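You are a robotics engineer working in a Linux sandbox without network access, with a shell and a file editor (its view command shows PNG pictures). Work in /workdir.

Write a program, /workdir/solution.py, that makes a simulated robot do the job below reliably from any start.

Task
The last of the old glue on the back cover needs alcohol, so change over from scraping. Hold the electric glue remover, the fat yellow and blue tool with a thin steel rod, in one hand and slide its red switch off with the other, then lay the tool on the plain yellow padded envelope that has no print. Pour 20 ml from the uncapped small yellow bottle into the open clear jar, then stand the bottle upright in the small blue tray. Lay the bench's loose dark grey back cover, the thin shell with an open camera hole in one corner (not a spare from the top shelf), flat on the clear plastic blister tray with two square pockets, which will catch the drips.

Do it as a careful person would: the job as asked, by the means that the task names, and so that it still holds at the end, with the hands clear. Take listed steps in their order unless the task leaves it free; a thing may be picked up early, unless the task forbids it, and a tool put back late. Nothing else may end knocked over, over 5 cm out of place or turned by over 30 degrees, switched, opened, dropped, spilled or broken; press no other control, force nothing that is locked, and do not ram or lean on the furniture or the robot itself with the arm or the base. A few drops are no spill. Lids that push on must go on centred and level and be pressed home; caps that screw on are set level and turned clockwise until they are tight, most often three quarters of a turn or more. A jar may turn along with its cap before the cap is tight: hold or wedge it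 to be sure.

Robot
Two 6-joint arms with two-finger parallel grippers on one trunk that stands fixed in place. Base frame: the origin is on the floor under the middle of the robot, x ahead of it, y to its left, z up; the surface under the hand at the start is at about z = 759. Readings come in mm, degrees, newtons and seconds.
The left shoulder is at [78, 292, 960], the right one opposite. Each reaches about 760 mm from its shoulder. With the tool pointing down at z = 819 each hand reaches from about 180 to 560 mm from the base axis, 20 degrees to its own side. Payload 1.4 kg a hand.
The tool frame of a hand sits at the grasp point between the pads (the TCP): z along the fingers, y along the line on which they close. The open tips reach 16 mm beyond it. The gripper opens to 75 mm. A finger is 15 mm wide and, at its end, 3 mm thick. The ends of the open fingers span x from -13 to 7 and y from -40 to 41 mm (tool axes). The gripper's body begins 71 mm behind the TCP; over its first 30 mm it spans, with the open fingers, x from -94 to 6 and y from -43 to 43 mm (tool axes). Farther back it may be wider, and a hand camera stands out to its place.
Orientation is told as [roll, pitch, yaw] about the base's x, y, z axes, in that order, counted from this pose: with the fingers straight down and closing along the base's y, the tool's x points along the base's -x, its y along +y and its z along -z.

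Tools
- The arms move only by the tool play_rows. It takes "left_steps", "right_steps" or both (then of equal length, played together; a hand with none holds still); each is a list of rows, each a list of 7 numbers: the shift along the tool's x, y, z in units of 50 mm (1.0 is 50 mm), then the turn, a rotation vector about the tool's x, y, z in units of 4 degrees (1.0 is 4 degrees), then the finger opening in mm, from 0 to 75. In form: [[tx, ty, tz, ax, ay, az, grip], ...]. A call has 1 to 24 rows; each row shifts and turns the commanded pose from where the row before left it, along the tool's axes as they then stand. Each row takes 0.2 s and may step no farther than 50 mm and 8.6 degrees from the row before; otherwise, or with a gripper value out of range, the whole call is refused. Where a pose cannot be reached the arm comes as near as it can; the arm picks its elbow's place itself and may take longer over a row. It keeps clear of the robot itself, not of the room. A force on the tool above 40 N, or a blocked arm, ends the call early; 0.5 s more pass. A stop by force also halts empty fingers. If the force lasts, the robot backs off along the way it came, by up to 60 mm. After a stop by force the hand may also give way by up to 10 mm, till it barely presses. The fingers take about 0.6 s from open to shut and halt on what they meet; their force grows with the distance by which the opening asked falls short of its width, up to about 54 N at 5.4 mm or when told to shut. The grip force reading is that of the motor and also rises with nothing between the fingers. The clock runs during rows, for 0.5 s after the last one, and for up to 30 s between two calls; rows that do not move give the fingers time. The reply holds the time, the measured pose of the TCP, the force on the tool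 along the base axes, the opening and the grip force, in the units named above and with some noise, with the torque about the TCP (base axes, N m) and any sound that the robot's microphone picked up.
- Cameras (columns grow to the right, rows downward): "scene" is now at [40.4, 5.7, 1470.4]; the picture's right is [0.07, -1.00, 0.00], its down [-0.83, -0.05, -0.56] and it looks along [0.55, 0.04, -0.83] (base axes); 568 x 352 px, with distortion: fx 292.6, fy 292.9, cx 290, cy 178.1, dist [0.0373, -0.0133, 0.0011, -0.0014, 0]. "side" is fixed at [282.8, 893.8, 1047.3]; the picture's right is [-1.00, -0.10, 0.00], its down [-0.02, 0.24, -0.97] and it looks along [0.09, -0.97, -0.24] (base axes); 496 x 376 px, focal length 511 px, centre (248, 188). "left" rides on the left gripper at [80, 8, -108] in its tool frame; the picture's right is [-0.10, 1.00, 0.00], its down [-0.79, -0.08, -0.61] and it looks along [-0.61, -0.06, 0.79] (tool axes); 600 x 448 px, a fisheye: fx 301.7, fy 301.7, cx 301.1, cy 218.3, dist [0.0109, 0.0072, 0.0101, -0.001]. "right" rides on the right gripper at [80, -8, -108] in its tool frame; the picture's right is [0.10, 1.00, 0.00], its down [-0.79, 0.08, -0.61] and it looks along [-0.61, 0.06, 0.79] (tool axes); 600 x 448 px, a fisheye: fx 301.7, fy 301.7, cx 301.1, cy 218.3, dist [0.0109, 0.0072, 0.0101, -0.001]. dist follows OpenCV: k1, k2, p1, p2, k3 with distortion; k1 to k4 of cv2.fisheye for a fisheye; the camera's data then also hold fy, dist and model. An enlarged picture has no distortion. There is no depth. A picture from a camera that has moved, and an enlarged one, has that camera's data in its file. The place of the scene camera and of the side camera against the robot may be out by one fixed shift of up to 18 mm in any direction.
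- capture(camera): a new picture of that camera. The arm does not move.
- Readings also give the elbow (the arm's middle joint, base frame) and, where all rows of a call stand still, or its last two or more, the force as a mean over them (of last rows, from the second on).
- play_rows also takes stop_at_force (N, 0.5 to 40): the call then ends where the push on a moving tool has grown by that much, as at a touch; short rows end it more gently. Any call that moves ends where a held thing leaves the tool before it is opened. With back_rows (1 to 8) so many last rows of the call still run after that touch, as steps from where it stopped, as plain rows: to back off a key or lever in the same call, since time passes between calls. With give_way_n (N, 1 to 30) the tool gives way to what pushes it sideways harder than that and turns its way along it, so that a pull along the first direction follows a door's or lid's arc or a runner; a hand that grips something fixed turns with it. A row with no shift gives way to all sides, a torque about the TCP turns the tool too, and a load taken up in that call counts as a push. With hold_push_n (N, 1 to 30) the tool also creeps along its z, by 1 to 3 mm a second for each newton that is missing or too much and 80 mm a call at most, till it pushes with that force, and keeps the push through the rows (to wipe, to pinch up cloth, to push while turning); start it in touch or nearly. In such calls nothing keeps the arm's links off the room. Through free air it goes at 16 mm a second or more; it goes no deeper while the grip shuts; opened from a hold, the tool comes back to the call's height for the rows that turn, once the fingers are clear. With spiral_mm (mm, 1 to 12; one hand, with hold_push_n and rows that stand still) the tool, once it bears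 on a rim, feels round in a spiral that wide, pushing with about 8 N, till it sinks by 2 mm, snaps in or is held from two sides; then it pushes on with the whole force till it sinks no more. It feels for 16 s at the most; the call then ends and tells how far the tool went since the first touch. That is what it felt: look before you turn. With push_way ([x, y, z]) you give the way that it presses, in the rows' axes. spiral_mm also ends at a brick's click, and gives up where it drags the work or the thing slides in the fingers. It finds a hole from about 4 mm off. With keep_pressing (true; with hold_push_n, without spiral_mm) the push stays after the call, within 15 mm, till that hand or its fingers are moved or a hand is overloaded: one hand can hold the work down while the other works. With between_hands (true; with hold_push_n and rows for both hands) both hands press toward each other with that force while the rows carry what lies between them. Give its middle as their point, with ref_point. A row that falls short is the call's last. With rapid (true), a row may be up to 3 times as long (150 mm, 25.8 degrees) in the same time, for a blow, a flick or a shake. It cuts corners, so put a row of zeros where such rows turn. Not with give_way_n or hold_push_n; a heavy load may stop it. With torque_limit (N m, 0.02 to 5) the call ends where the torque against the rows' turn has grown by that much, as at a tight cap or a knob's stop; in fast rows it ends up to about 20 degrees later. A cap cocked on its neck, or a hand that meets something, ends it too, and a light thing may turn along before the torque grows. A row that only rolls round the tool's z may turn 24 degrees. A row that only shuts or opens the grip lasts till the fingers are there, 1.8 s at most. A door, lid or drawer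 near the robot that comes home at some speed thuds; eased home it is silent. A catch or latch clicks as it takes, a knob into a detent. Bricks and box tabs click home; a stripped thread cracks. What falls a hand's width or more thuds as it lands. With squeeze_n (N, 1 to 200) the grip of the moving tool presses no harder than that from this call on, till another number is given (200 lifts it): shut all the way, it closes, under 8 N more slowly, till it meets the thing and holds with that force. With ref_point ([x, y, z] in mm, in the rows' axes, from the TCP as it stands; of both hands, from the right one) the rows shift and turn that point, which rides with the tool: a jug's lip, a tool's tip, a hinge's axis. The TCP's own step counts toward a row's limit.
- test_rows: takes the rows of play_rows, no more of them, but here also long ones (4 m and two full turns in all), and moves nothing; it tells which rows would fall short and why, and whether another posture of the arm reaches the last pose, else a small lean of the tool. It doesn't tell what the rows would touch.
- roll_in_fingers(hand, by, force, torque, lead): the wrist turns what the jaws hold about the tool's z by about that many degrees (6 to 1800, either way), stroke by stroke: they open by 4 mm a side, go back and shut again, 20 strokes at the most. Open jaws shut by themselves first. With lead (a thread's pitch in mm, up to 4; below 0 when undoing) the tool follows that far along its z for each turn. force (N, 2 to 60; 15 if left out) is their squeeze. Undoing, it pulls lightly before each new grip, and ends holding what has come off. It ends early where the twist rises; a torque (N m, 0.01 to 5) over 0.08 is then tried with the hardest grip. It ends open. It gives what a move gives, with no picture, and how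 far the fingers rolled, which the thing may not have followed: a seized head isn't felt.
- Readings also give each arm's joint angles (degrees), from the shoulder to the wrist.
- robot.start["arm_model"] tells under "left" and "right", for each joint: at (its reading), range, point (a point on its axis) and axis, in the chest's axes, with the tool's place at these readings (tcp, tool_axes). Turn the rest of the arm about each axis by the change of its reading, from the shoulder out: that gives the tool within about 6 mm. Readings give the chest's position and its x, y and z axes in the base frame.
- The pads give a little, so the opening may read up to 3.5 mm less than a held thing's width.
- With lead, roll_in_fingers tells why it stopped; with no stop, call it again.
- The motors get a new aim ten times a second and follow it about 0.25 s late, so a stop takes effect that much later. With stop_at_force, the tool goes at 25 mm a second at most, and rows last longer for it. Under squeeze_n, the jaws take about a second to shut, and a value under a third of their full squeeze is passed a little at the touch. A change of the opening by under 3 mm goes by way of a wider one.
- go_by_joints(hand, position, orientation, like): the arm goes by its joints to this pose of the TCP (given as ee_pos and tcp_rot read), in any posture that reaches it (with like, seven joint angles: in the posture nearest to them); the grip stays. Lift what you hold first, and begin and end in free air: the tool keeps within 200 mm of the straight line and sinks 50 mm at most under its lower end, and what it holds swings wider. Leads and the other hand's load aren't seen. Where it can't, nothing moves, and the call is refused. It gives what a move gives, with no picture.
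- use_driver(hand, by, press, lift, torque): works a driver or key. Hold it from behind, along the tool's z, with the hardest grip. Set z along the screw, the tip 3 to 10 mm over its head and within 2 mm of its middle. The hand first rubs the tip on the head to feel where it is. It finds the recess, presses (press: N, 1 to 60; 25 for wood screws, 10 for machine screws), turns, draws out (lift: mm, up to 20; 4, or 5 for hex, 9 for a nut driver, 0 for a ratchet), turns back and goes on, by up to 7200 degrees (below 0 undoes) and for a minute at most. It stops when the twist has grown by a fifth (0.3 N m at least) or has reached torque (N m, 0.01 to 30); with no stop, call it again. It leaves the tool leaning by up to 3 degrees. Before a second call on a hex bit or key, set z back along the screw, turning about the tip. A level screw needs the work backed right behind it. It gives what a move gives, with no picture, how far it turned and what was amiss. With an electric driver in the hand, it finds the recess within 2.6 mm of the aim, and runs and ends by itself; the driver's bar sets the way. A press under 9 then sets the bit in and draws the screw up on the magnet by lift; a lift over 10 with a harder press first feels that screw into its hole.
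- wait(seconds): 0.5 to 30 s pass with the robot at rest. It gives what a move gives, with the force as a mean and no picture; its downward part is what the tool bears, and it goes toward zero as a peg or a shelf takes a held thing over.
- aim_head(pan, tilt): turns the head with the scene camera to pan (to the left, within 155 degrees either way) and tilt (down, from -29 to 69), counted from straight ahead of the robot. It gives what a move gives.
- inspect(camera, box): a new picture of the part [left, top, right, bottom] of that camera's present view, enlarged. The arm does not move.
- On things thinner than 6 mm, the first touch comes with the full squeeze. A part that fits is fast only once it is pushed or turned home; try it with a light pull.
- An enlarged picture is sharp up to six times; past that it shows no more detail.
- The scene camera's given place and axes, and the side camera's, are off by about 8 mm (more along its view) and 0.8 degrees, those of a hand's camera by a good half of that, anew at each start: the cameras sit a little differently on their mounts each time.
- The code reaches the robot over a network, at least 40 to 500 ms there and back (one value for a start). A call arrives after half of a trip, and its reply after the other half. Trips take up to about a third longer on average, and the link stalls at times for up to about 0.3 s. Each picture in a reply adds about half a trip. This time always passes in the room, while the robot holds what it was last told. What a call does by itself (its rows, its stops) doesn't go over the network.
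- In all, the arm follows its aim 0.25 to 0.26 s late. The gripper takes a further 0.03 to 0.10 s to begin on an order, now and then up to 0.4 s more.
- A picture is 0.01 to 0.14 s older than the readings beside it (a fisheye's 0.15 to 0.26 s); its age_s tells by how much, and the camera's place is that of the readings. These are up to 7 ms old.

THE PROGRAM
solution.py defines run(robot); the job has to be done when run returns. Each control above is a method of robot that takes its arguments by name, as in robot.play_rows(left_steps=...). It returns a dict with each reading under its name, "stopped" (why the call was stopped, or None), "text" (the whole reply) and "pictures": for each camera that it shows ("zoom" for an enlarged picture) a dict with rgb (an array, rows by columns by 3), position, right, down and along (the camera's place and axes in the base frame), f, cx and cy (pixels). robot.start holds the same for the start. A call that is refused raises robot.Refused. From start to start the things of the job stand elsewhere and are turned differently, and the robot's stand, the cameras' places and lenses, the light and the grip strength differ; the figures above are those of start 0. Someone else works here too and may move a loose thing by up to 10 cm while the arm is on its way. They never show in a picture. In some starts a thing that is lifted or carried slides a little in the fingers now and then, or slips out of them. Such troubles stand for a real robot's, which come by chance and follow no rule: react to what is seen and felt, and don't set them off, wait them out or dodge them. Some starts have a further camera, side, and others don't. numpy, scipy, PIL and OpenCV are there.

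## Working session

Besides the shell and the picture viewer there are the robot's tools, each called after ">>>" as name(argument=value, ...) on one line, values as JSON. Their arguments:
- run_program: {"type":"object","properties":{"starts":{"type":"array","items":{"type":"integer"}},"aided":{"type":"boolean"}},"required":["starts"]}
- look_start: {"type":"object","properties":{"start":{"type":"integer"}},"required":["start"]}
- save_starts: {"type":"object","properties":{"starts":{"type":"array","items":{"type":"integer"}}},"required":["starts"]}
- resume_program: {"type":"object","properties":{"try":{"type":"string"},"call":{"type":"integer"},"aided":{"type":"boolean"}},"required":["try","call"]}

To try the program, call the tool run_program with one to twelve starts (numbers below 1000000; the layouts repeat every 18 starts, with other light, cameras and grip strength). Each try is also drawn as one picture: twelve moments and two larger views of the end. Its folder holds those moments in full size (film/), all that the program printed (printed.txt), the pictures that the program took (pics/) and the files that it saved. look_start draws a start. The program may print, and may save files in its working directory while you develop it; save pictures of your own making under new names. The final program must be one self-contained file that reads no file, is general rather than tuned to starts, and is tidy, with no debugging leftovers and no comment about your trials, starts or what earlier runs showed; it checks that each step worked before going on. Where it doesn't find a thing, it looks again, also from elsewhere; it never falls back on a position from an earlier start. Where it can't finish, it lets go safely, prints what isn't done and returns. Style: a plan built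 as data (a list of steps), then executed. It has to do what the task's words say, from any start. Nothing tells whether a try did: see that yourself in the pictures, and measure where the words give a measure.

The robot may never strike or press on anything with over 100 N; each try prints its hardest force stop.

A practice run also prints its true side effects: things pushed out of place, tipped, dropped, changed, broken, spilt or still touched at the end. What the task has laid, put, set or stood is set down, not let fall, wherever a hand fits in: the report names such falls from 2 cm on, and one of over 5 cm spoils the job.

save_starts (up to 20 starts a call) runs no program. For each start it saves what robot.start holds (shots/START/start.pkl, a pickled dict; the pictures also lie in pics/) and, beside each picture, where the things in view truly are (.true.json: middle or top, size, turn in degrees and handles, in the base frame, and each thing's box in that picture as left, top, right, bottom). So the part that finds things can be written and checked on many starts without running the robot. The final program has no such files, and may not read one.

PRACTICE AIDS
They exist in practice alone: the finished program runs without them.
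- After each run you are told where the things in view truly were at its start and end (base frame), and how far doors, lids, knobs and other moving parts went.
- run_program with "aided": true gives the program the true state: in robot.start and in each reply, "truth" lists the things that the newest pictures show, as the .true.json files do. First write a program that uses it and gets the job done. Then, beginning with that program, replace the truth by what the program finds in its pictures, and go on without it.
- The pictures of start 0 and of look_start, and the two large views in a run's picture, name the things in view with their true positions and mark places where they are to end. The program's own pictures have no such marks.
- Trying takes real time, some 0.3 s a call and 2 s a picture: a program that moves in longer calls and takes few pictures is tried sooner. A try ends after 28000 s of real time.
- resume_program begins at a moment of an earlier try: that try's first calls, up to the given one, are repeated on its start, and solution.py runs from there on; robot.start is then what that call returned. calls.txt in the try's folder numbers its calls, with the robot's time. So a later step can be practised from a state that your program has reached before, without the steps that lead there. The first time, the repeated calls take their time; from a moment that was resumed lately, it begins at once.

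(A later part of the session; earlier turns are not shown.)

View /tmp/m0.png

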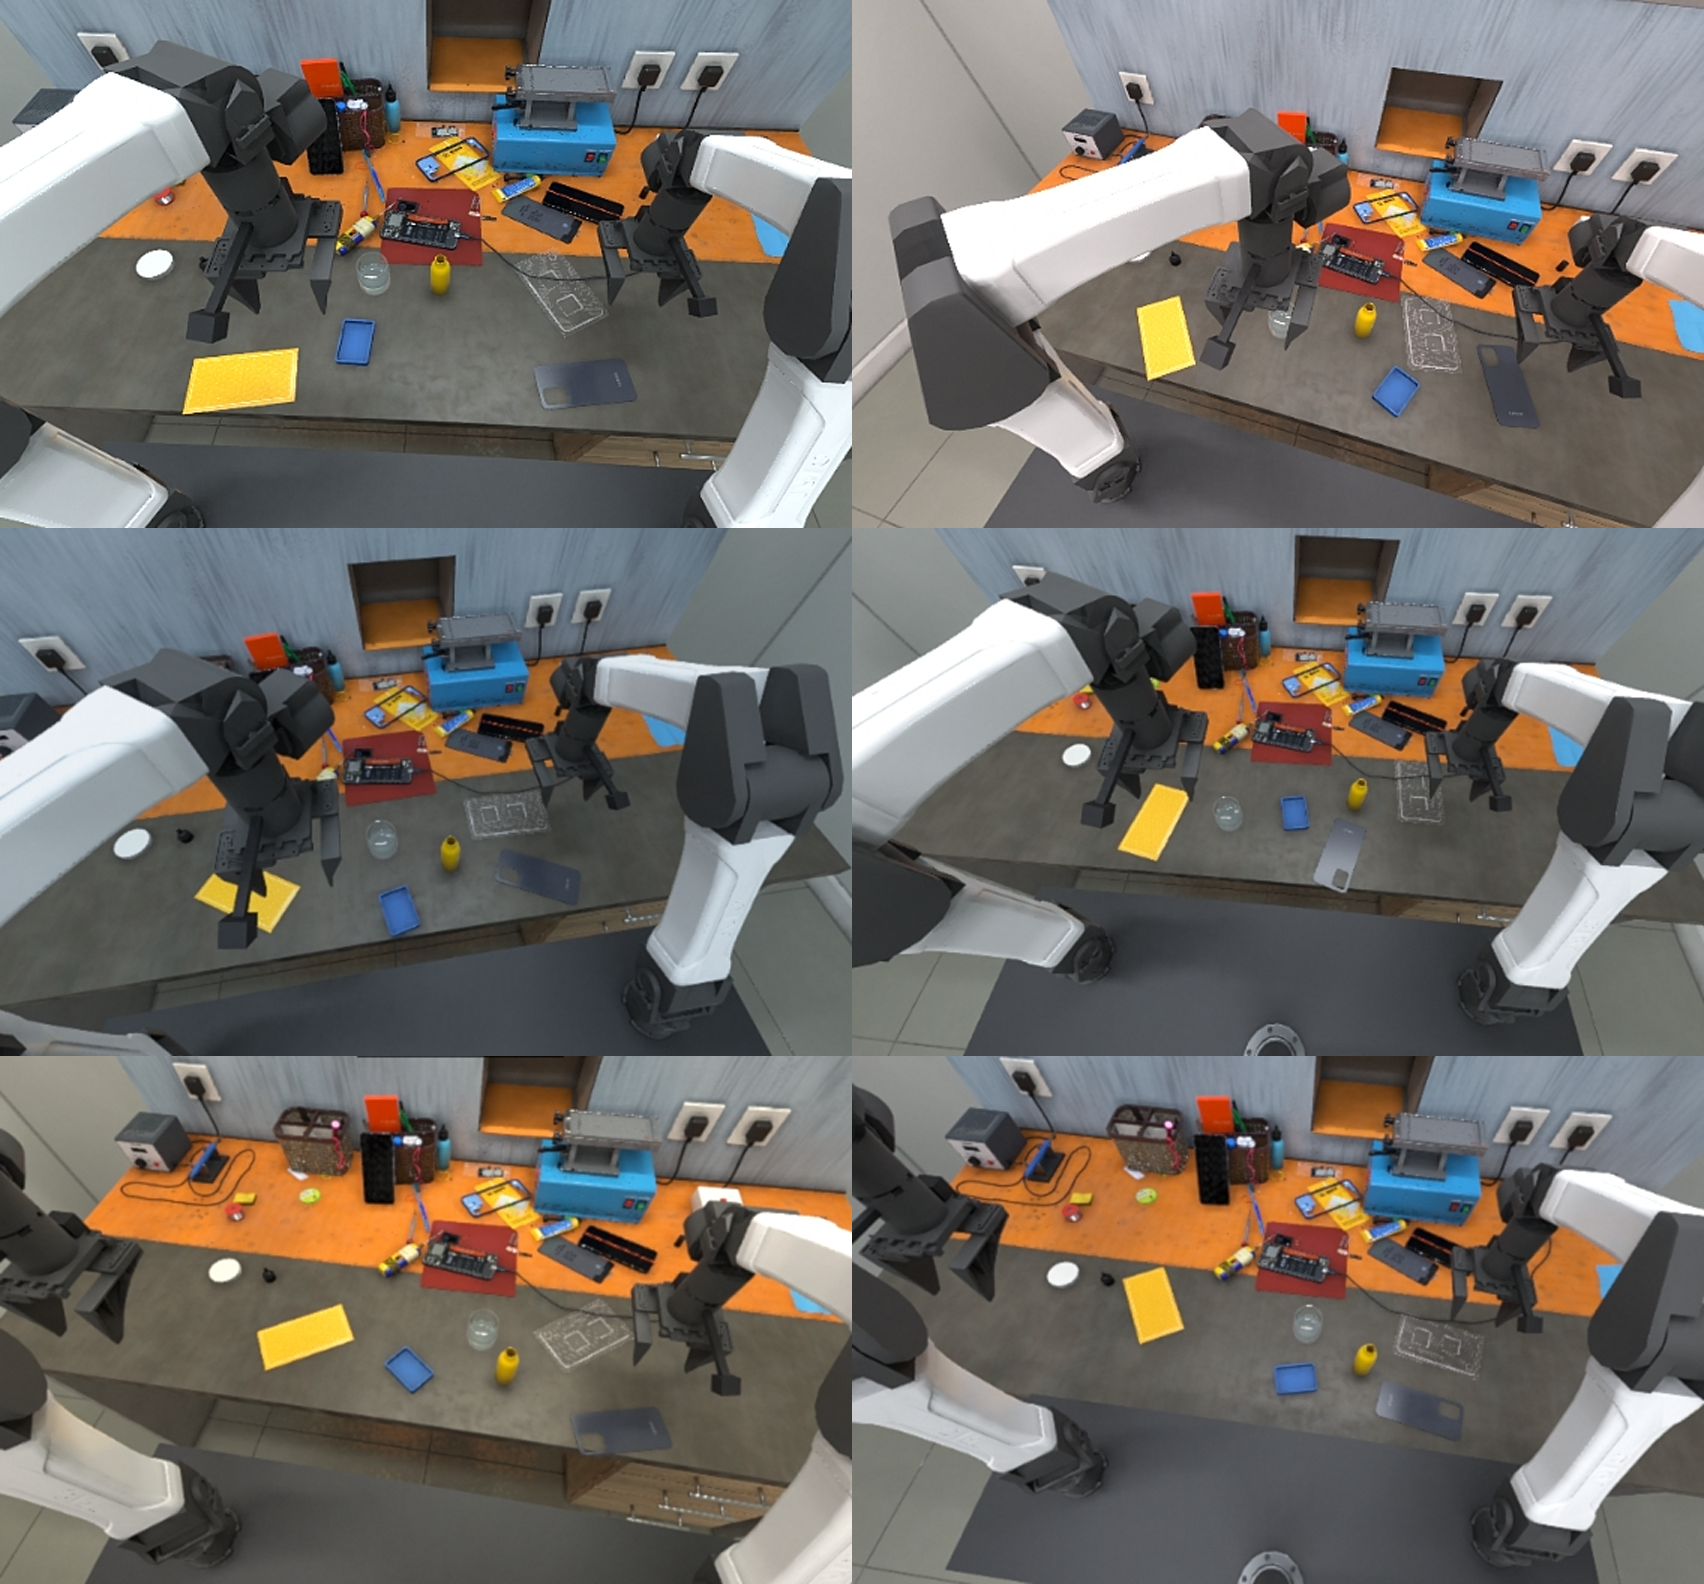

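View /tmp/m1.png

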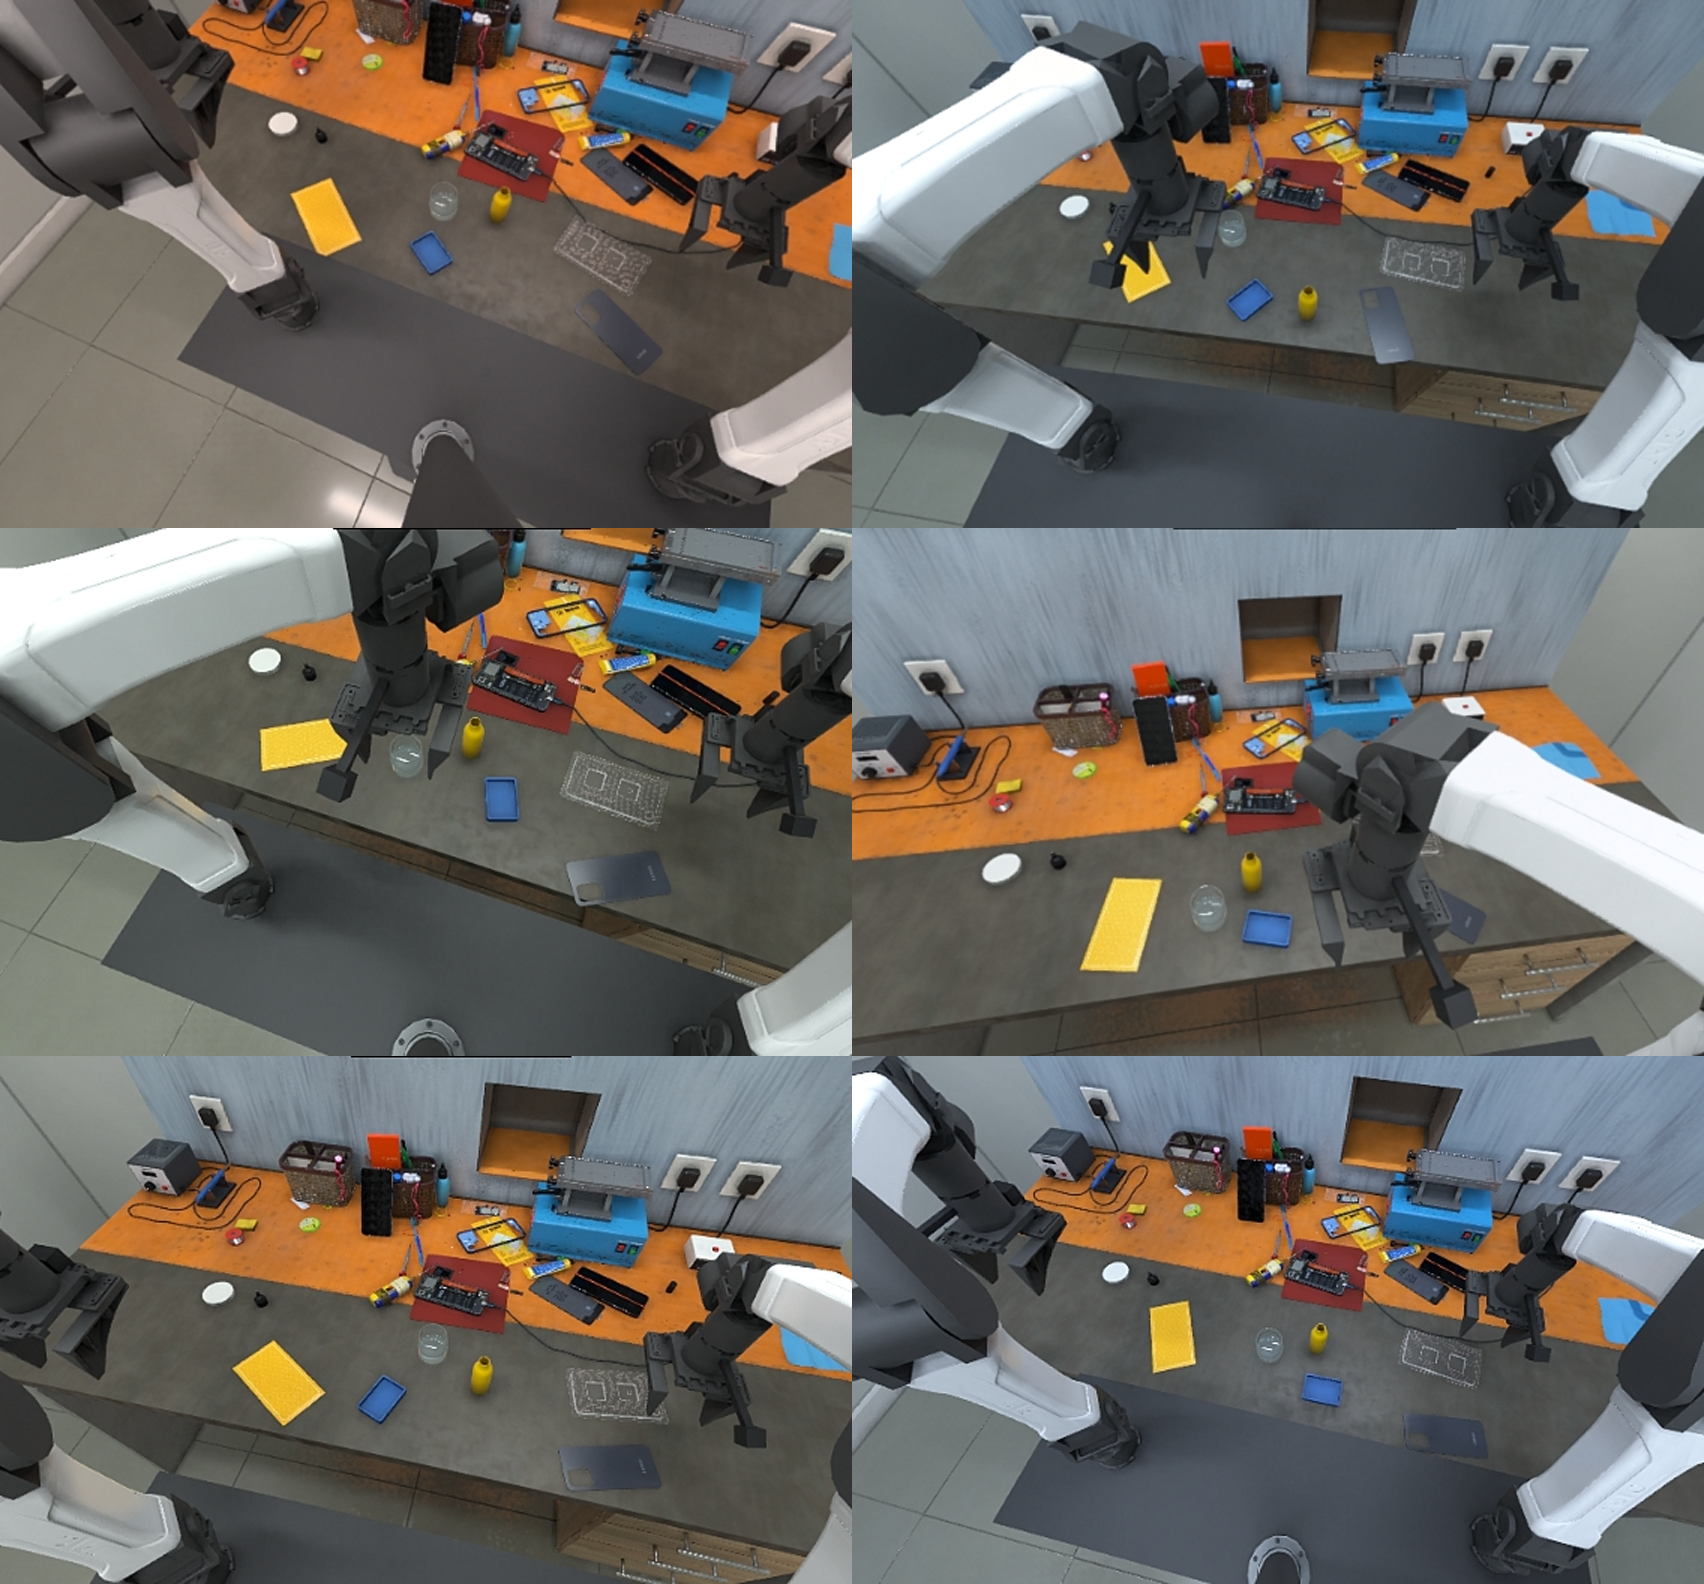

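View /tmp/m2.png

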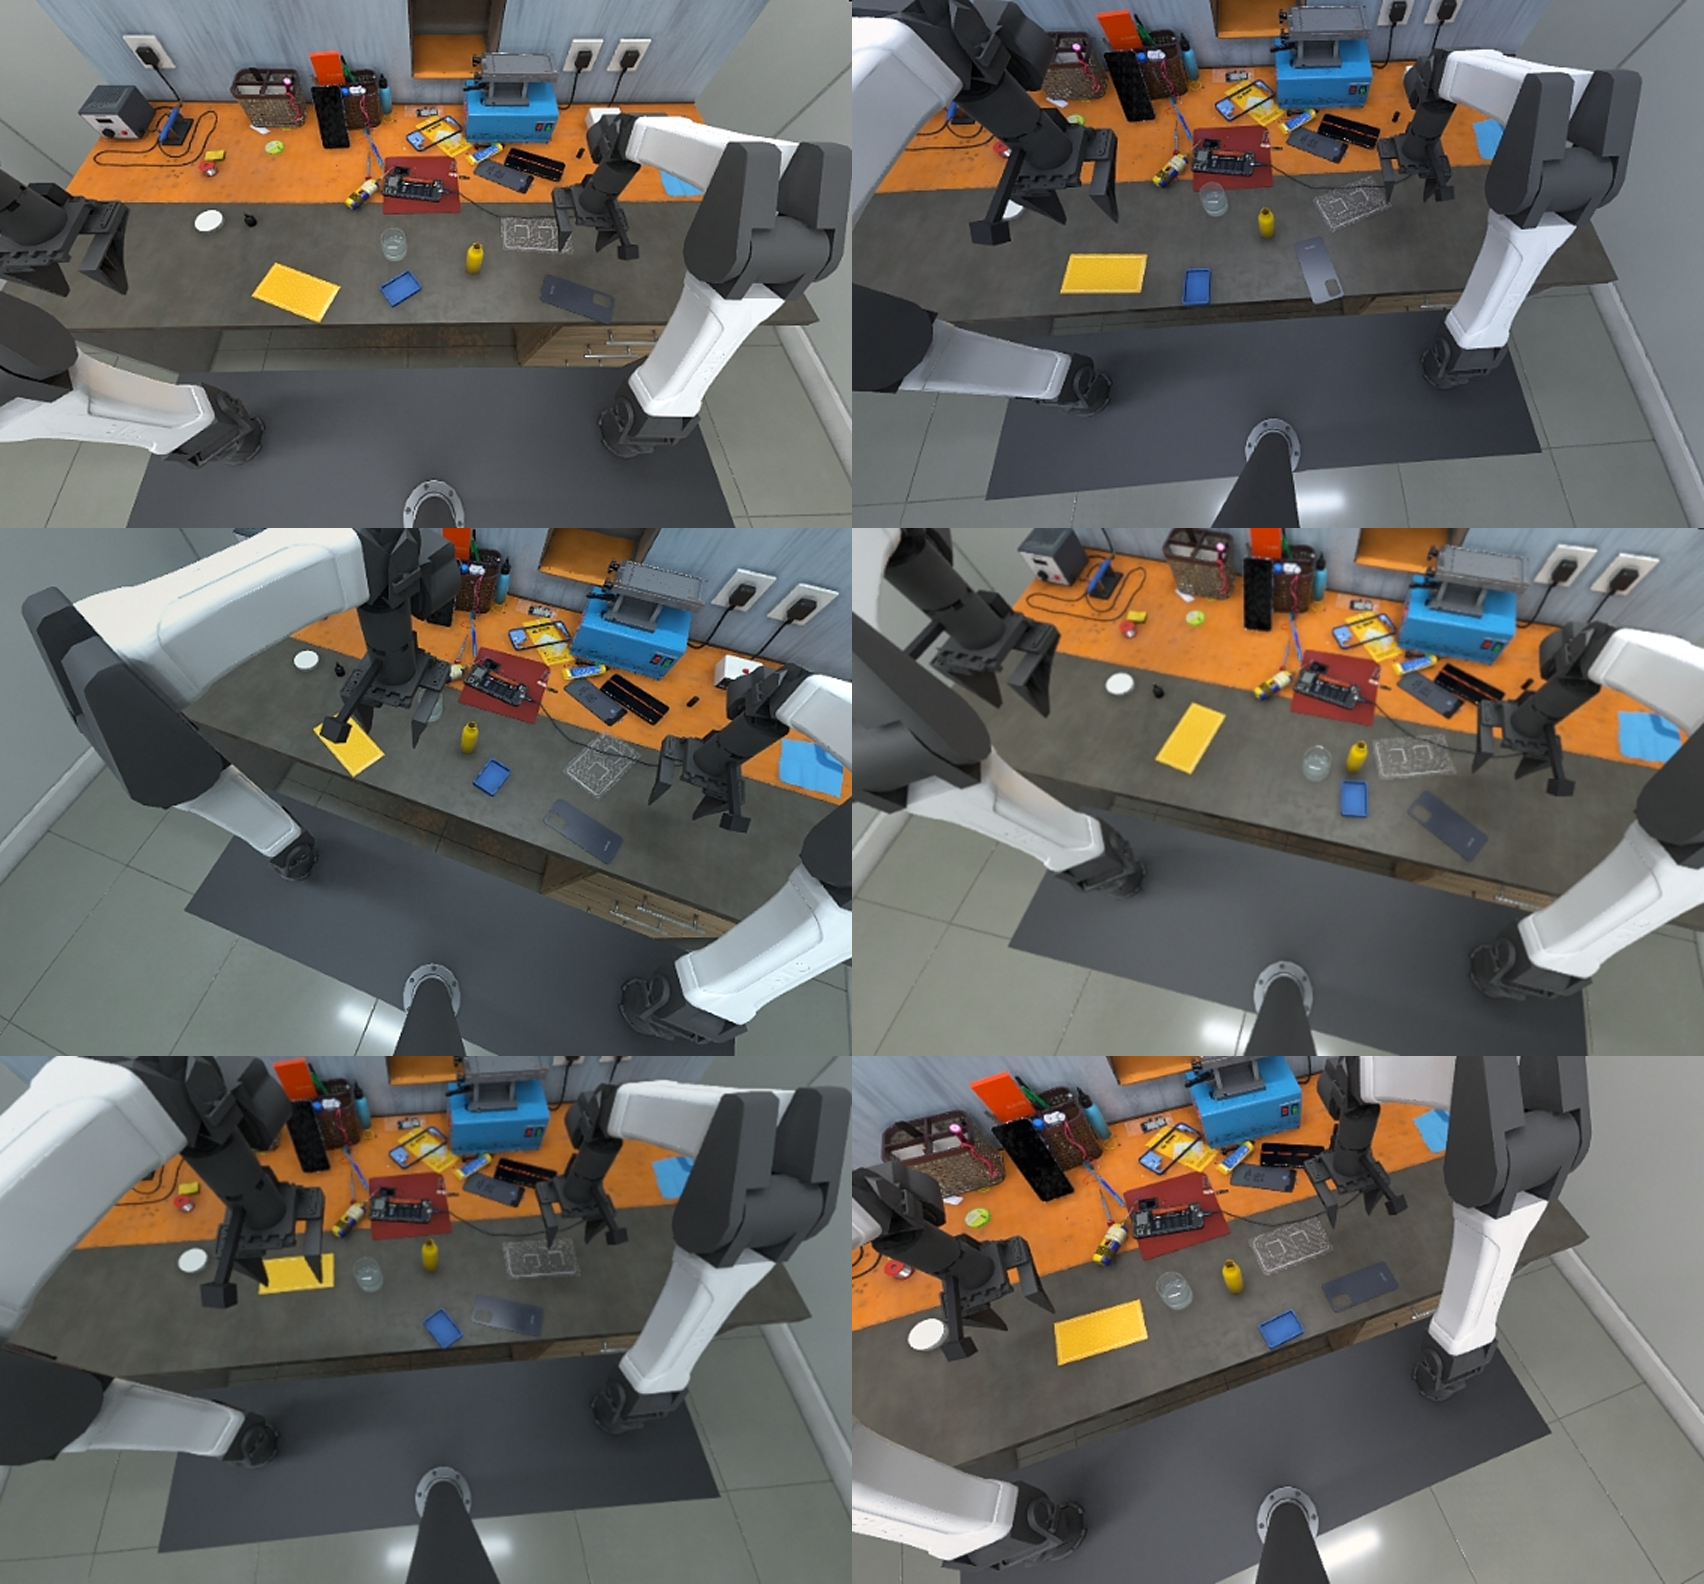

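```bash
cd /workdir; python3 - <<'E'
import json,glob
for s in range(18):
    T={}
    for f in glob.glob(f'shots/{s}/pics/*.true.json'):
        for t in json.load(open(f))['things']: T[t['name']]=t
    for n in ['glue remover switch','glue remover rod','green screwdriver','screwdriver swivel','red silicone mat','needle cap','jar lid']:
        if n in T: print(s,T[n])
E
```

```text
2 {'name': 'green screwdriver', 'centre': [773.0, -192.0, 766.0], 'size': [104.0, 12.0, 12.0], 'yaw': 99.0, 'tilt': 45, 'foot_top_z': [756.0, 777.0]}
3 {'name': 'glue remover switch', 'centre': [582.0, 179.0, 787.0], 'handles': [[582.0, 179.0, 788.0]], 'moves': 'slides', 'axis': [0.79, -0.61, 0.0], 'now': 6.0, 'shut_open': [0.0, 6.0]}
4 {'name': 'needle cap', 'centre': [550.0, 450.0, 783.0], 'size': [26.0, 25.0, 49.0], 'yaw': -90.0, 'tilt': 0, 'foot_top_z': [759.0, 808.0], 'box': [300, 255, 315, 281]}
4 {'name': 'jar lid', 'centre': [550.0, 550.0, 765.0], 'size': [64.0, 63.0, 12.0], 'yaw': -90.0, 'tilt': 0, 'foot_top_z': [759.0, 770.0], 'box': [345, 242, 381, 273]}
5 {'name': 'glue remover switch', 'centre': [532.0, 179.0, 787.0], 'handles': [[532.0, 179.0, 788.0]], 'moves': 'slides', 'axis': [0.79, -0.61, 0.0], 'now': 6.0, 'shut_open': [0.0, 6.0]}
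5 {'name': 'needle cap', 'centre': [450.0, 450.0, 783.0], 'size': [26.0, 25.0, 49.0], 'yaw': -90.0, 'tilt': 0, 'foot_top_z': [759.0, 808.0], 'box': [296, 209, 312, 236]}
6 {'name': 'glue remover switch', 'centre': [532.0, 229.0, 787.0], 'handles': [[532.0, 229.0, 788.0]], 'moves': 'slides', 'axis': [0.79, -0.61, 0.0], 'now': 6.0, 'shut_open': [0.0, 6.0]}
6 {'name': 'needle cap', 'centre': [450.0, 500.0, 783.0], 'size': [26.0, 25.0, 49.0], 'yaw': -90.0, 'tilt': 0, 'foot_top_z': [759.0, 808.0], 'box': [297, 228, 313, 251]}
7 {'name': 'glue remover switch', 'centre': [632.0, 229.0, 787.0], 'handles': [[632.0, 229.0, 788.0]], 'moves': 'slides', 'axis': [0.79, -0.61, 0.0], 'now': 6.0, 'shut_open': [0.0, 6.0]}
8 {'name': 'glue remover switch', 'centre': [582.0, 179.0, 787.0], 'handles': [[582.0, 179.0, 788.0]], 'moves': 'slides', 'axis': [0.79, -0.61, 0.0], 'now': 6.0, 'shut_open': [0.0, 6.0]}
9 {'name': 'needle cap', 'centre': [600.0, 350.0, 783.0], 'size': [26.0, 25.0, 49.0], 'yaw': -90.0, 'tilt': 0, 'foot_top_z': [759.0, 808.0], 'box': [233, 266, 246, 292]}
9 {'name': 'jar lid', 'centre': [600.0, 450.0, 765.0], 'size': [64.0, 63.0, 12.0], 'yaw': -90.0, 'tilt': 0, 'foot_top_z': [759.0, 770.0], 'box': [276, 254, 310, 282]}
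10 {'name': 'needle cap', 'centre': [550.0, 500.0, 783.0], 'size': [26.0, 25.0, 49.0], 'yaw': -90.0, 'tilt': 0, 'foot_top_z': [759.0, 808.0], 'box': [309, 244, 323, 266]}
10 {'name': 'jar lid', 'centre': [550.0, 600.0, 765.0], 'size': [64.0, 63.0, 12.0], 'yaw': -90.0, 'tilt': 0, 'foot_top_z': [759.0, 770.0], 'box': [353, 231, 388, 261]}
11 {'name': 'glue remover switch', 'centre': [532.0, 179.0, 787.0], 'handles': [[532.0, 179.0, 788.0]], 'moves': 'slides', 'axis': [0.79, -0.61, 0.0], 'now': 6.0, 'shut_open': [0.0, 6.0]}
11 {'name': 'needle cap', 'centre': [450.0, 450.0, 783.0], 'size': [26.0, 25.0, 49.0], 'yaw': -90.0, 'tilt': 0, 'foot_top_z': [759.0, 808.0], 'box': [280, 222, 296, 245]}
12 {'name': 'needle cap', 'centre': [550.0, 450.0, 783.0], 'size': [26.0, 25.0, 49.0], 'yaw': -90.0, 'tilt': 0, 'foot_top_z': [759.0, 808.0], 'box': [288, 255, 302, 281]}
12 {'name': 'jar lid', 'centre': [550.0, 550.0, 765.0], 'size': [64.0, 63.0, 12.0], 'yaw': -90.0, 'tilt': 0, 'foot_top_z': [759.0, 770.0], 'box': [333, 243, 370, 273]}
13 {'name': 'glue remover switch', 'centre': [582.0, 229.0, 787.0], 'handles': [[582.0, 229.0, 788.0]], 'moves': 'slides', 'axis': [0.79, -0.61, 0.0], 'now': 6.0, 'shut_open': [0.0, 6.0]}
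13 {'name': 'needle cap', 'centre': [500.0, 500.0, 783.0], 'size': [26.0, 25.0, 49.0], 'yaw': -90.0, 'tilt': 0, 'foot_top_z': [759.0, 808.0], 'box': [467, 186, 486, 210]}
14 {'name': 'glue remover switch', 'centre': [632.0, 229.0, 787.0], 'handles': [[632.0, 229.0, 788.0]], 'moves': 'slides', 'axis': [0.79, -0.61, 0.0], 'now': 6.0, 'shut_open': [0.0, 6.0]}
15 {'name': 'needle cap', 'centre': [500.0, 450.0, 783.0], 'size': [26.0, 25.0, 49.0], 'yaw': -90.0, 'tilt': 0, 'foot_top_z': [759.0, 808.0], 'box': [298, 229, 313, 252]}
15 {'name': 'jar lid', 'centre': [500.0, 550.0, 765.0], 'size': [64.0, 63.0, 12.0], 'yaw': -90.0, 'tilt': 0, 'foot_top_z': [759.0, 770.0], 'box': [346, 216, 385, 250]}
16 {'name': 'glue remover switch', 'centre': [582.0, 179.0, 787.0], 'handles': [[582.0, 179.0, 788.0]], 'moves': 'slides', 'axis': [0.79, -0.61, 0.0], 'now': 6.0, 'shut_open': [0.0, 6.0]}
16 {'name': 'green screwdriver', 'centre': [773.0, -192.0, 766.0], 'size': [104.0, 12.0, 12.0], 'yaw': 99.0, 'tilt': 45, 'foot_top_z': [756.0, 777.0]}
16 {'name': 'red silicone mat', 'top': [688.0, 25.0, 762.0], 'size': [190.0, 80.0], 'yaw': -90.0, 'box': [173, 239, 295, 314]}
17 {'name': 'glue remover rod', 'centre': [644.0, 131.0, 773.0], 'moves': 'turns', 'axis': [0.79, -0.61, 0.0], 'pivot': [625.0, 146.0, 773.0], 'now': 42996.6, 'shut_open': [0.0, 360.0]}
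17 {'name': 'screwdriver swivel', 'centre': [642.0, 169.0, 768.0], 'moves': 'turns', 'axis': [-1.0, -0.07, 0.04], 'pivot': [642.0, 169.0, 768.0], 'now': 0.0, 'shut_open': [0.0, 360.0]}
17 {'name': 'needle cap', 'centre': [500.0, 450.0, 783.0], 'size': [26.0, 25.0, 49.0], 'yaw': -90.0, 'tilt': 0, 'foot_top_z': [759.0, 808.0], 'box': [437, 196, 465, 241]}
17 {'name': 'jar lid', 'centre': [500.0, 550.0, 765.0], 'size': [64.0, 63.0, 12.0], 'yaw': -90.0, 'tilt': 0, 'foot_top_z': [759.0, 770.0], 'box': [498, 181, 549, 232]}
```

```bash
cd /workdir; cat > solution.py <<'E'
import numpy as np, cv2, time, json
def run(robot):
    s=robot.start
    print([k for k in s]); print(dir(robot))
    print(json.dumps(s.get('truth'))[:6000])
    t=time.time()
    r=robot.play_rows(left_steps=[[0,0,0,0,0,0,75]],right_steps=[[0,0,-1,0,0,0,75]])
    print(time.time()-t, list(r), list(r['pictures'])); print(r['text'])
    r=robot.aim_head(pan=0,tilt=55)
    print(list(r['pictures'])); print(r['text'])
    r=robot.capture(camera='scene')
    print(list(r),list(r['pictures'])); print(r['text'])
    for t in r['truth'] if isinstance(r['truth'],list) else r['truth']['things']:
        if t['name'] in ('electric glue remover','yellow needle bottle','alcohol jar','phone back cover','two-pocket blister tray','screw tray') and 'box' in t:
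            b=t['box']; cx=(b[0]+b[2])/2; cy=(b[1]+b[3])/2
            q=robot.inspect(camera='scene',box=[int(cx-47),int(cy-30),int(cx+47),int(cy+30)])
            p=q['pictures']['zoom']; print(t['name'],{a:(b if a!='rgb' else b.shape) for a,b in p.items()}); 
    print(q['text'])
    print(robot.test_rows(left_steps=[[-4,0,0,0,0,0,75],[-4,0,0,0,0,0,75]]))
E
```

```text
(no output)
```

>>> run_program(starts=[5], aided=true)

```text
start 5: the program crashed; ended at 3 s after 3 calls; force stops 0; side effects: none; picture: runs/002_start5/film.png
truly, at the start (base frame, mm): electric glue remover middle [533.0, 179.0, 772.0], turned -38.0 degrees; glue remover switch middle [532.0, 179.0, 787.0], slid to 6.0 (shut 0.0, open 6.0); wide padded envelope middle [410.0, 338.0, 761.0], turned -59.0 degrees; yellow needle bottle middle [325.0, -120.0, 806.0], turned -22.0 degrees; alcohol jar middle [389.0, -3.0, 791.0], turned 6.0 degrees; screw tray middle [281.0, 7.0, 765.0], turned 104.0 degrees; phone back cover middle [256.0, -235.0, 760.0], turned 169.0 degrees; two-pocket blister tray middle [400.0, -277.0, 761.0], turned 168.0 degrees; charging cable middle [535.0, -351.0, 762.0]; replacement screen middle [608.0, -207.0, 761.0], turned -29.0 degrees; clamping rubber band middle [645.0, -295.0, 766.0]; rubber-banded phone middle [645.0, -295.0, 766.0], turned -24.0 degrees; charging board middle [602.0, -95.0, 761.0], turned -94.0 degrees; charging plug middle [546.0, -49.0, 767.0], turned -9.0 degrees; needle cap middle [450.0, 450.0, 783.0], turned -90.0 degrees; glue tube cap middle [680.0, -430.0, 773.0], turned -90.0 degrees
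truly, at the end (base frame, mm): electric glue remover middle [533.0, 179.0, 772.0], turned -38.0 degrees; glue remover switch middle [532.0, 179.0, 787.0], slid to 6.0 (shut 0.0, open 6.0); wide padded envelope middle [410.0, 338.0, 761.0], turned -59.0 degrees; yellow needle bottle middle [325.0, -120.0, 806.0], turned -22.0 degrees; alcohol jar middle [389.0, -3.0, 791.0], turned 6.0 degrees; screw tray middle [281.0, 7.0, 765.0], turned 104.0 degrees; phone back cover middle [256.0, -235.0, 760.0], turned 169.0 degrees; two-pocket blister tray middle [400.0, -277.0, 761.0], turned 168.0 degrees; charging cable middle [535.0, -351.0, 762.0]; replacement screen middle [608.0, -207.0, 761.0], turned -29.0 degrees; clamping rubber band middle [645.0, -295.0, 766.0]; rubber-banded phone middle [645.0, -295.0, 766.0], turned -24.0 degrees; needle cap middle [450.0, 450.0, 783.0], turned -90.0 degrees; charging board middle [602.0, -95.0, 761.0], turned -94.0 degrees; charging plug middle [546.0, -49.0, 767.0], turned -9.0 degrees; jar lid middle [450.0, 550.0, 765.0], turned -90.0 degrees
truly, parts that move: glue remover switch slides from 0 (shut) to 6 (open) mm: 6 at the start, 6 to 6 on the way, 6 at the end
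, 'left_ee_pos', 'left_tcp_rot', 'left_contact_force', 'left_moment', 'left_gripper_width', 'left_finger_force', 'left_joint angles', 'left_elbow', 'right_ee_pos', 'right_tcp_rot', 'right_contact_force', 'right_moment', 'right_gripper_width', 'right_finger_force', 'right_joint angles', 'right_elbow', "left joints allow a turn about the tool's z of", "right joints allow a turn about the tool's z of", 'chest position', 'chest axes', 'head pan, tilt', 'truth', 'pictures'] []
t: 0.9
left_ee_pos: [249.7, 474.2, 1031.0]
left_tcp_rot: [0.6, 0.3, 0.1]
left_contact_force: [-0.6, -0.5, 0.1]
left_moment: [-0.01, -0.02, 0.01]
left_gripper_width: 75.0
left_finger_force: 0.1
left_joint angles: [-36.4, 5.1, 0.0, 87.7, 87.1, 90.6, -36.3]
left_elbow: [96.0, 325.1, 1222.4]
right_ee_pos: [397.0, -300.1, 928.5]
right_tcp_rot: [-0.3, 0.5, 0.6]
right_contact_force: [-3.8, -0.8, -2.5]
right_moment: [0.02, -0.05, 0.04]
right_gripper_width: 75.2
right_finger_force: 0.0
right_joint angles: [0.2, 25.3, 0.0, 85.4, 69.9, 90.4, -0.4]
right_elbow: [193.4, -297.0, 1199.9]
left joints allow a turn about the tool's z of: [80.0, -160.0]
right joints allow a turn about the tool's z of: [120.0, -120.0]
chest position: [0.2, -0.1, 960.0]
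chest axes: [[1.0, 0.0, 0.0], [0.0, 1.0, 0.0], [0.0, 0.0, 1.0]]
head pan, tilt: [7.9, 62.1]
[]
t: 2.2
left_ee_pos: [249.7, 474.2, 1031.0]
left_tcp_rot: [0.6, 0.3, 0.1]
left_contact_force: [0.7, -0.5, 0.3]
left_moment: [0.01, 0.02, 0.01]
left_gripper_width: 75.0
left_finger_force: 0.0
left_joint angles: [-36.4, 5.1, 0.0, 87.7, 87.1, 90.6, -36.3]
left_elbow: [96.0, 325.1, 1222.4]
right_ee_pos: [397.2, -300.4, 928.7]
right_tcp_rot: [-0.3, 0.4, 0.6]
right_contact_force: [-0.1, 0.7, -1.6]
right_moment: [0.01, -0.02, -0.02]
right_gripper_width: 75.2
right_finger_force: 0.0
right_joint angles: [0.2, 25.2, 0.0, 85.4, 69.8, 90.4, -0.4]
right_elbow: [190.9, -299.0, 1200.7]
chest position: [0.2, -0.1, 960.0]
chest axes: [[1.0, 0.0, 0.0], [0.0, 1.0, 0.0], [0.0, 0.0, 1.0]]
head pan, tilt: [0.0, 55.0]
['stopped', 'text', 'taken', 'truth', 'pictures'] ['scene']
taken
Traceback (most recent call last):
  File "solution.py", line 18, in run
    print(q['text'])
          ^
UnboundLocalError: cannot access local variable 'q' where it is not associated with a value
```

```bash
cd /workdir; ls -R runs | head -50; cat runs/002_start5/printed.txt | head -c 9000; cat runs/002_start5/calls.txt
```

```text
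runs:
002_start5

runs/002_start5:
calls.txt
film
film.png
pics
printed.txt
solution.py

runs/002_start5/film:
00_0s.png
01_0s.png
02_0s.png
03_2s.png
04_2s.png
05_2s.png
06_2s.png
07_2s.png
08_2s.png
09_3s.png
10_3s.png
11_3s.png

runs/002_start5/pics:
000_left.json
000_left.png
000_right.json
000_right.png
000_scene.json
000_scene.png
000_side.json
000_side.png
003_scene.json
003_scene.png
['stopped', 'text', 't', 'left_ee_pos', 'left_tcp_rot', 'left_contact_force', 'left_moment', 'left_gripper_width', 'left_finger_force', 'left_joint angles', 'left_elbow', 'right_ee_pos', 'right_tcp_rot', 'right_contact_force', 'right_moment', 'right_gripper_width', 'right_finger_force', 'right_joint angles', 'right_elbow', 'chest position', 'chest axes', 'head pan, tilt', 'truth', 'pictures', 'arm_model']
['Refused', '__class__', '__delattr__', '__dict__', '__dir__', '__doc__', '__eq__', '__firstlineno__', '__format__', '__ge__', '__getattr__', '__getattribute__', '__getstate__', '__gt__', '__hash__', '__init__', '__init_subclass__', '__le__', '__lt__', '__module__', '__ne__', '__new__', '__reduce__', '__reduce_ex__', '__repr__', '__setattr__', '__sizeof__', '__static_attributes__', '__str__', '__subclasshook__', '__weakref__', '_answer', '_n', 'start']
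[{"name": "electric glue remover", "centre": [533.0, 179.0, 772.0], "size": [101.0, 36.0, 25.0], "yaw": -38.0, "tilt": 0, "foot_top_z": [760.0, 785.0]}, {"name": "glue remover switch", "centre": [532.0, 179.0, 787.0], "handles": [[532.0, 179.0, 788.0]], "moves": "slides", "axis": [0.79, -0.61, 0.0], "now": 6.0, "shut_open": [0.0, 6.0]}, {"name": "wide padded envelope", "centre": [410.0, 338.0, 761.0], "size": [92.0, 172.0, 3.0], "yaw": -59.0, "tilt": 0, "foot_top_z": [759.0, 762.0]}, {"name": "yellow needle bottle", "centre": [325.0, -120.0, 806.0], "size": [36.0, 36.0, 95.0], "yaw": -22.0, "tilt": 0, "foot_top_z": [759.0, 854.0]}, {"name": "alcohol jar", "centre": [389.0, -3.0, 791.0], "size": [60.0, 60.0, 64.0], "yaw": 6.0, "tilt": 0, "foot_top_z": [759.0, 823.0]}, {"name": "screw tray", "centre": [281.0, 7.0, 765.0], "size": [80.0, 56.0, 12.0], "yaw": 104.0, "tilt": 0, "foot_top_z": [759.0, 771.0]}, {"name": "phone back cover", "centre": [256.0, -235.0, 760.0], "size": [73.0, 158.0, 2.0], "yaw": 169.0, "tilt": 0, "foot_top_z": [759.0, 761.0]}, {"name": "two-pocket blister tray", "centre": [400.0, -277.0, 761.0], "size": [104.0, 172.0, 4.0], "yaw": 168.0, "tilt": 0, "foot_top_z": [759.0, 763.0]}, {"name": "charging cable", "centre": [535.0, -351.0, 762.0], "corners": [[742.0, -550.0, 772.0], [544.0, -65.0, 767.0], [466.0, -176.0, 761.0], [675.0, -544.0, 762.0]], "top_z": 772.0}, {"name": "replacement screen", "centre": [608.0, -207.0, 761.0], "size": [72.0, 165.0, 2.0], "yaw": -29.0, "tilt": 0, "foot_top_z": [760.0, 762.0]}, {"name": "clamping rubber band", "centre": [645.0, -295.0, 766.0], "corners": [[680.0, -221.0, 770.0], [680.0, -221.0, 765.0], [609.0, -369.0, 762.0], [610.0, -369.0, 766.0]], "top_z": 771.0}, {"name": "rubber-banded phone", "centre": [645.0, -295.0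, 766.0], "size": [75.0, 162.0, 8.0], "yaw": -24.0, "tilt": 3, "foot_top_z": [760.0, 772.0]}, {"name": "charging board", "centre": [602.0, -95.0, 761.0], "size": [30.0, 10.0, 3.0], "yaw": -94.0, "tilt": 0, "foot_top_z": [760.0, 763.0]}, {"name": "charging plug", "centre": [546.0, -49.0, 767.0], "size": [11.0, 6.0, 34.0], "yaw": -9.0, "tilt": 90, "foot_top_z": [764.0, 770.0]}, {"name": "needle cap", "centre": [450.0, 450.0, 783.0], "size": [26.0, 25.0, 49.0], "yaw": -90.0, "tilt": 0, "foot_top_z": [759.0, 808.0]}, {"name": "glue tube cap", "centre": [680.0, -430.0, 773.0], "size": [15.0, 14.0, 26.0], "yaw": -90.0, "tilt": 0, "foot_top_z": [760.0, 786.0]}]
1.0062203407287598 ['stopped', 'text', 't', 'left_ee_pos', 'left_tcp_rot', 'left_contact_force', 'left_moment', 'left_gripper_width', 'left_finger_force', 'left_joint angles', 'left_elbow', 'right_ee_pos', 'right_tcp_rot', 'right_contact_force', 'right_moment', 'right_gripper_width', 'right_finger_force', 'right_joint angles', 'right_elbow', "left joints allow a turn about the tool's z of", "right joints allow a turn about the tool's z of", 'chest position', 'chest axes', 'head pan, tilt', 'truth', 'pictures'] []
t: 0.9
left_ee_pos: [249.7, 474.2, 1031.0]
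left_tcp_rot: [0.6, 0.3, 0.1]
left_contact_force: [-0.6, -0.5, 0.1]
left_moment: [-0.01, -0.02, 0.01]
left_gripper_width: 75.0
left_finger_force: 0.1
left_joint angles: [-36.4, 5.1, 0.0, 87.7, 87.1, 90.6, -36.3]
left_elbow: [96.0, 325.1, 1222.4]
right_ee_pos: [397.0, -300.1, 928.5]
right_tcp_rot: [-0.3, 0.5, 0.6]
right_contact_force: [-3.8, -0.8, -2.5]
right_moment: [0.02, -0.05, 0.04]
right_gripper_width: 75.2
right_finger_force: 0.0
right_joint angles: [0.2, 25.3, 0.0, 85.4, 69.9, 90.4, -0.4]
right_elbow: [193.4, -297.0, 1199.9]
left joints allow a turn about the tool's z of: [80.0, -160.0]
right joints allow a turn about the tool's z of: [120.0, -120.0]
chest position: [0.2, -0.1, 960.0]
chest axes: [[1.0, 0.0, 0.0], [0.0, 1.0, 0.0], [0.0, 0.0, 1.0]]
head pan, tilt: [7.9, 62.1]
[]
t: 2.2
left_ee_pos: [249.7, 474.2, 1031.0]
left_tcp_rot: [0.6, 0.3, 0.1]
left_contact_force: [0.7, -0.5, 0.3]
left_moment: [0.01, 0.02, 0.01]
left_gripper_width: 75.0
left_finger_force: 0.0
left_joint angles: [-36.4, 5.1, 0.0, 87.7, 87.1, 90.6, -36.3]
left_elbow: [96.0, 325.1, 1222.4]
right_ee_pos: [397.2, -300.4, 928.7]
right_tcp_rot: [-0.3, 0.4, 0.6]
right_contact_force: [-0.1, 0.7, -1.6]
right_moment: [0.01, -0.02, -0.02]
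right_gripper_width: 75.2
right_finger_force: 0.0
right_joint angles: [0.2, 25.2, 0.0, 85.4, 69.8, 90.4, -0.4]
right_elbow: [190.9, -299.0, 1200.7]
chest position: [0.2, -0.1, 960.0]
chest axes: [[1.0, 0.0, 0.0], [0.0, 1.0, 0.0], [0.0, 0.0, 1.0]]
head pan, tilt: [0.0, 55.0]
['stopped', 'text', 'taken', 'truth', 'pictures'] ['scene']
taken
Traceback (most recent call last):
  File "solution.py", line 18, in run
    print(q['text'])
          ^
UnboundLocalError: cannot access local variable 'q' where it is not associated with a value
1 0.9 s play_rows
2 2.2 s aim_head
3 2.4 s capture
```

```bash
mkdir -p /workdir/dev; cd /workdir/dev; cat > lib0.py <<'E'
import numpy as np, cv2, time, json, pickle
from scipy.spatial.transform import Rotation as Rot
R0=np.diag([-1.,1,-1])
def rpy2R(r): return Rot.from_euler('xyz',r,degrees=True).as_matrix()@R0
def R2rpy(R): return Rot.from_matrix(R@R0).as_euler('xyz',degrees=True)
def rotv(v): return Rot.from_rotvec(np.asarray(v,float),degrees=True).as_matrix()
def logR(R): return Rot.from_matrix(R).as_rotvec(degrees=True)
def pose(r,h): return np.array(r[h+'_ee_pos'],float),rpy2R(r[h+'_tcp_rot'])
def project(c,P):
    P=np.atleast_2d(P)-c['position']
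    X=np.stack([P@c['right'],P@c['down'],P@c['along']],-1)
    fx=c['f'];fy=c.get('fy',fx);m=c.get('model')
    if m=='fisheye':
        r=np.hypot(X[...,0],X[...,1])+1e-9;th=np.arctan2(r,X[...,2]);k=c['dist']
        d=th*(1+k[0]*th**2+k[1]*th**4+k[2]*th**6+k[3]*th**8)
        x=X[...,0]/r*d;y=X[...,1]/r*d
    else:
        x=X[...,0]/X[...,2];y=X[...,1]/X[...,2]
        if m=='radial':
            k1,k2,p1,p2,k3=c['dist'];r2=x*x+y*y;g=1+k1*r2+k2*r2**2+k3*r2**3
            x,y=x*g+2*p1*x*y+p2*(r2+2*x*x),y*g+p1*(r2+2*y*y)+2*p2*x*y
    return np.stack([c['cx']+fx*x,c['cy']+fy*y],-1)
def truth(r): return {t['name']:t for t in r.get('truth',[])}
class H:
    def __init__(s,robot):
        s.r=robot;s.last=robot.start;s.cmd={h:pose(robot.start,h) for h in('left','right')};s.g={'left':75,'right':75};s.log=[]
    def rows(s,h,p,R,g=None,v=40,w=8):
        p0,Ra=s.cmd[h];p=np.array(p,float);rv=logR(Ra.T@R)
        n=int(max(1,np.ceil(np.linalg.norm(p-p0)/v),np.ceil(np.linalg.norm(rv)/w)));out=[]
        if g is not None:s.g[h]=g
        for i in range(n):
            Ri=Ra@rotv(rv*i/n);out.append([float(x) for x in[*(Ri.T@(p-p0)/n/50),*(rv/n/4),s.g[h]]])
        s.cmd[h]=(p,R);return out
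    def move(s,h,p,R,g=None,v=40,w=8,**k):
        rows=s.rows(h,p,R,g,v,w)
        for i in range(0,len(rows),24):
            s.last=s.r.play_rows(**{h+'_steps':rows[i:i+24]},**k)
            if s.last['stopped']: break
        a,b=pose(s.last,h)
        print(h,'cmd',np.round(p,1),'err',np.round(a-p,1),np.round(logR(b@R.T),1),'q',s.last[h+'_joint angles'],'F',s.last[h+'_contact_force'],'w',s.last[h+'_gripper_width'],s.last['stopped'])
        return s.last
    def zoom(s,cam,P,half):
        c=s.r.capture(camera=cam)['pictures'][cam];u=project(c,np.array(P,float))[0];h,w=c['rgb'].shape[:2];hy=half*h/w
        x=np.clip(u[0],half,w-half);y=np.clip(u[1],hy,h-hy)
        q=s.r.inspect(camera=cam,box=[int(x-half),int(y-hy),int(x+half),int(y+hy)])
        return q
def ori(yaw,pitch=0,roll=0):
    return rotv([0,0,yaw])@rotv([0,-pitch,0])@rotv([roll,0,0])@R0
E
cat > p1.py <<'E'
def run(robot):
    h=H(robot);T=truth(robot.start)
    for n in ('electric glue remover','yellow needle bottle','alcohol jar','phone back cover','two-pocket blister tray'):
        q=h.zoom('scene',T[n]['centre'],47); p=q['pictures']['zoom']; print(n,{a:(b if a!='rgb' else b.shape) for a,b in p.items()})
    print(q['text'])
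    c=np.array(T['electric glue remover']['centre'])
    h.move('left',[330,330,950],ori(0))
    h.move('left',[c[0]-30,c[1]+20,850],ori(-38,15))
    h.zoom('left',c,100)
    c=np.array(T['phone back cover']['centre'])
    h.move('right',[c[0]+30,c[1],884],ori(0))
    h.move('right',[c[0]+30,c[1],820],ori(0))
    h.zoom('right',c,150)
    h.zoom('right',c+[0,-55,0],60)
    for i in range(3):
        h.move('right',[c[0]+30,c[1],920],ori(0))
        h.move('right',[c[0]+30,c[1],820],ori(0))
    h.move('right',[c[0]+30,c[1],930],ori(0))
    h.move('left',[400,250,900],ori(-50,30))
    h.move('left',[400,130,860],ori(-70,40))
    h.zoom('left',T['alcohol jar']['centre'],80)
    q=h.zoom('left',T['yellow needle bottle']['centre'],80)
    print(q['truth'])
    print(robot.test_rows(left_steps=[[-4,0,0,0,0,0,75],[-4,0,0,0,0,0,75]])['text'])
E
cat lib0.py p1.py > ../solution.py
```

```text
(no output)
```

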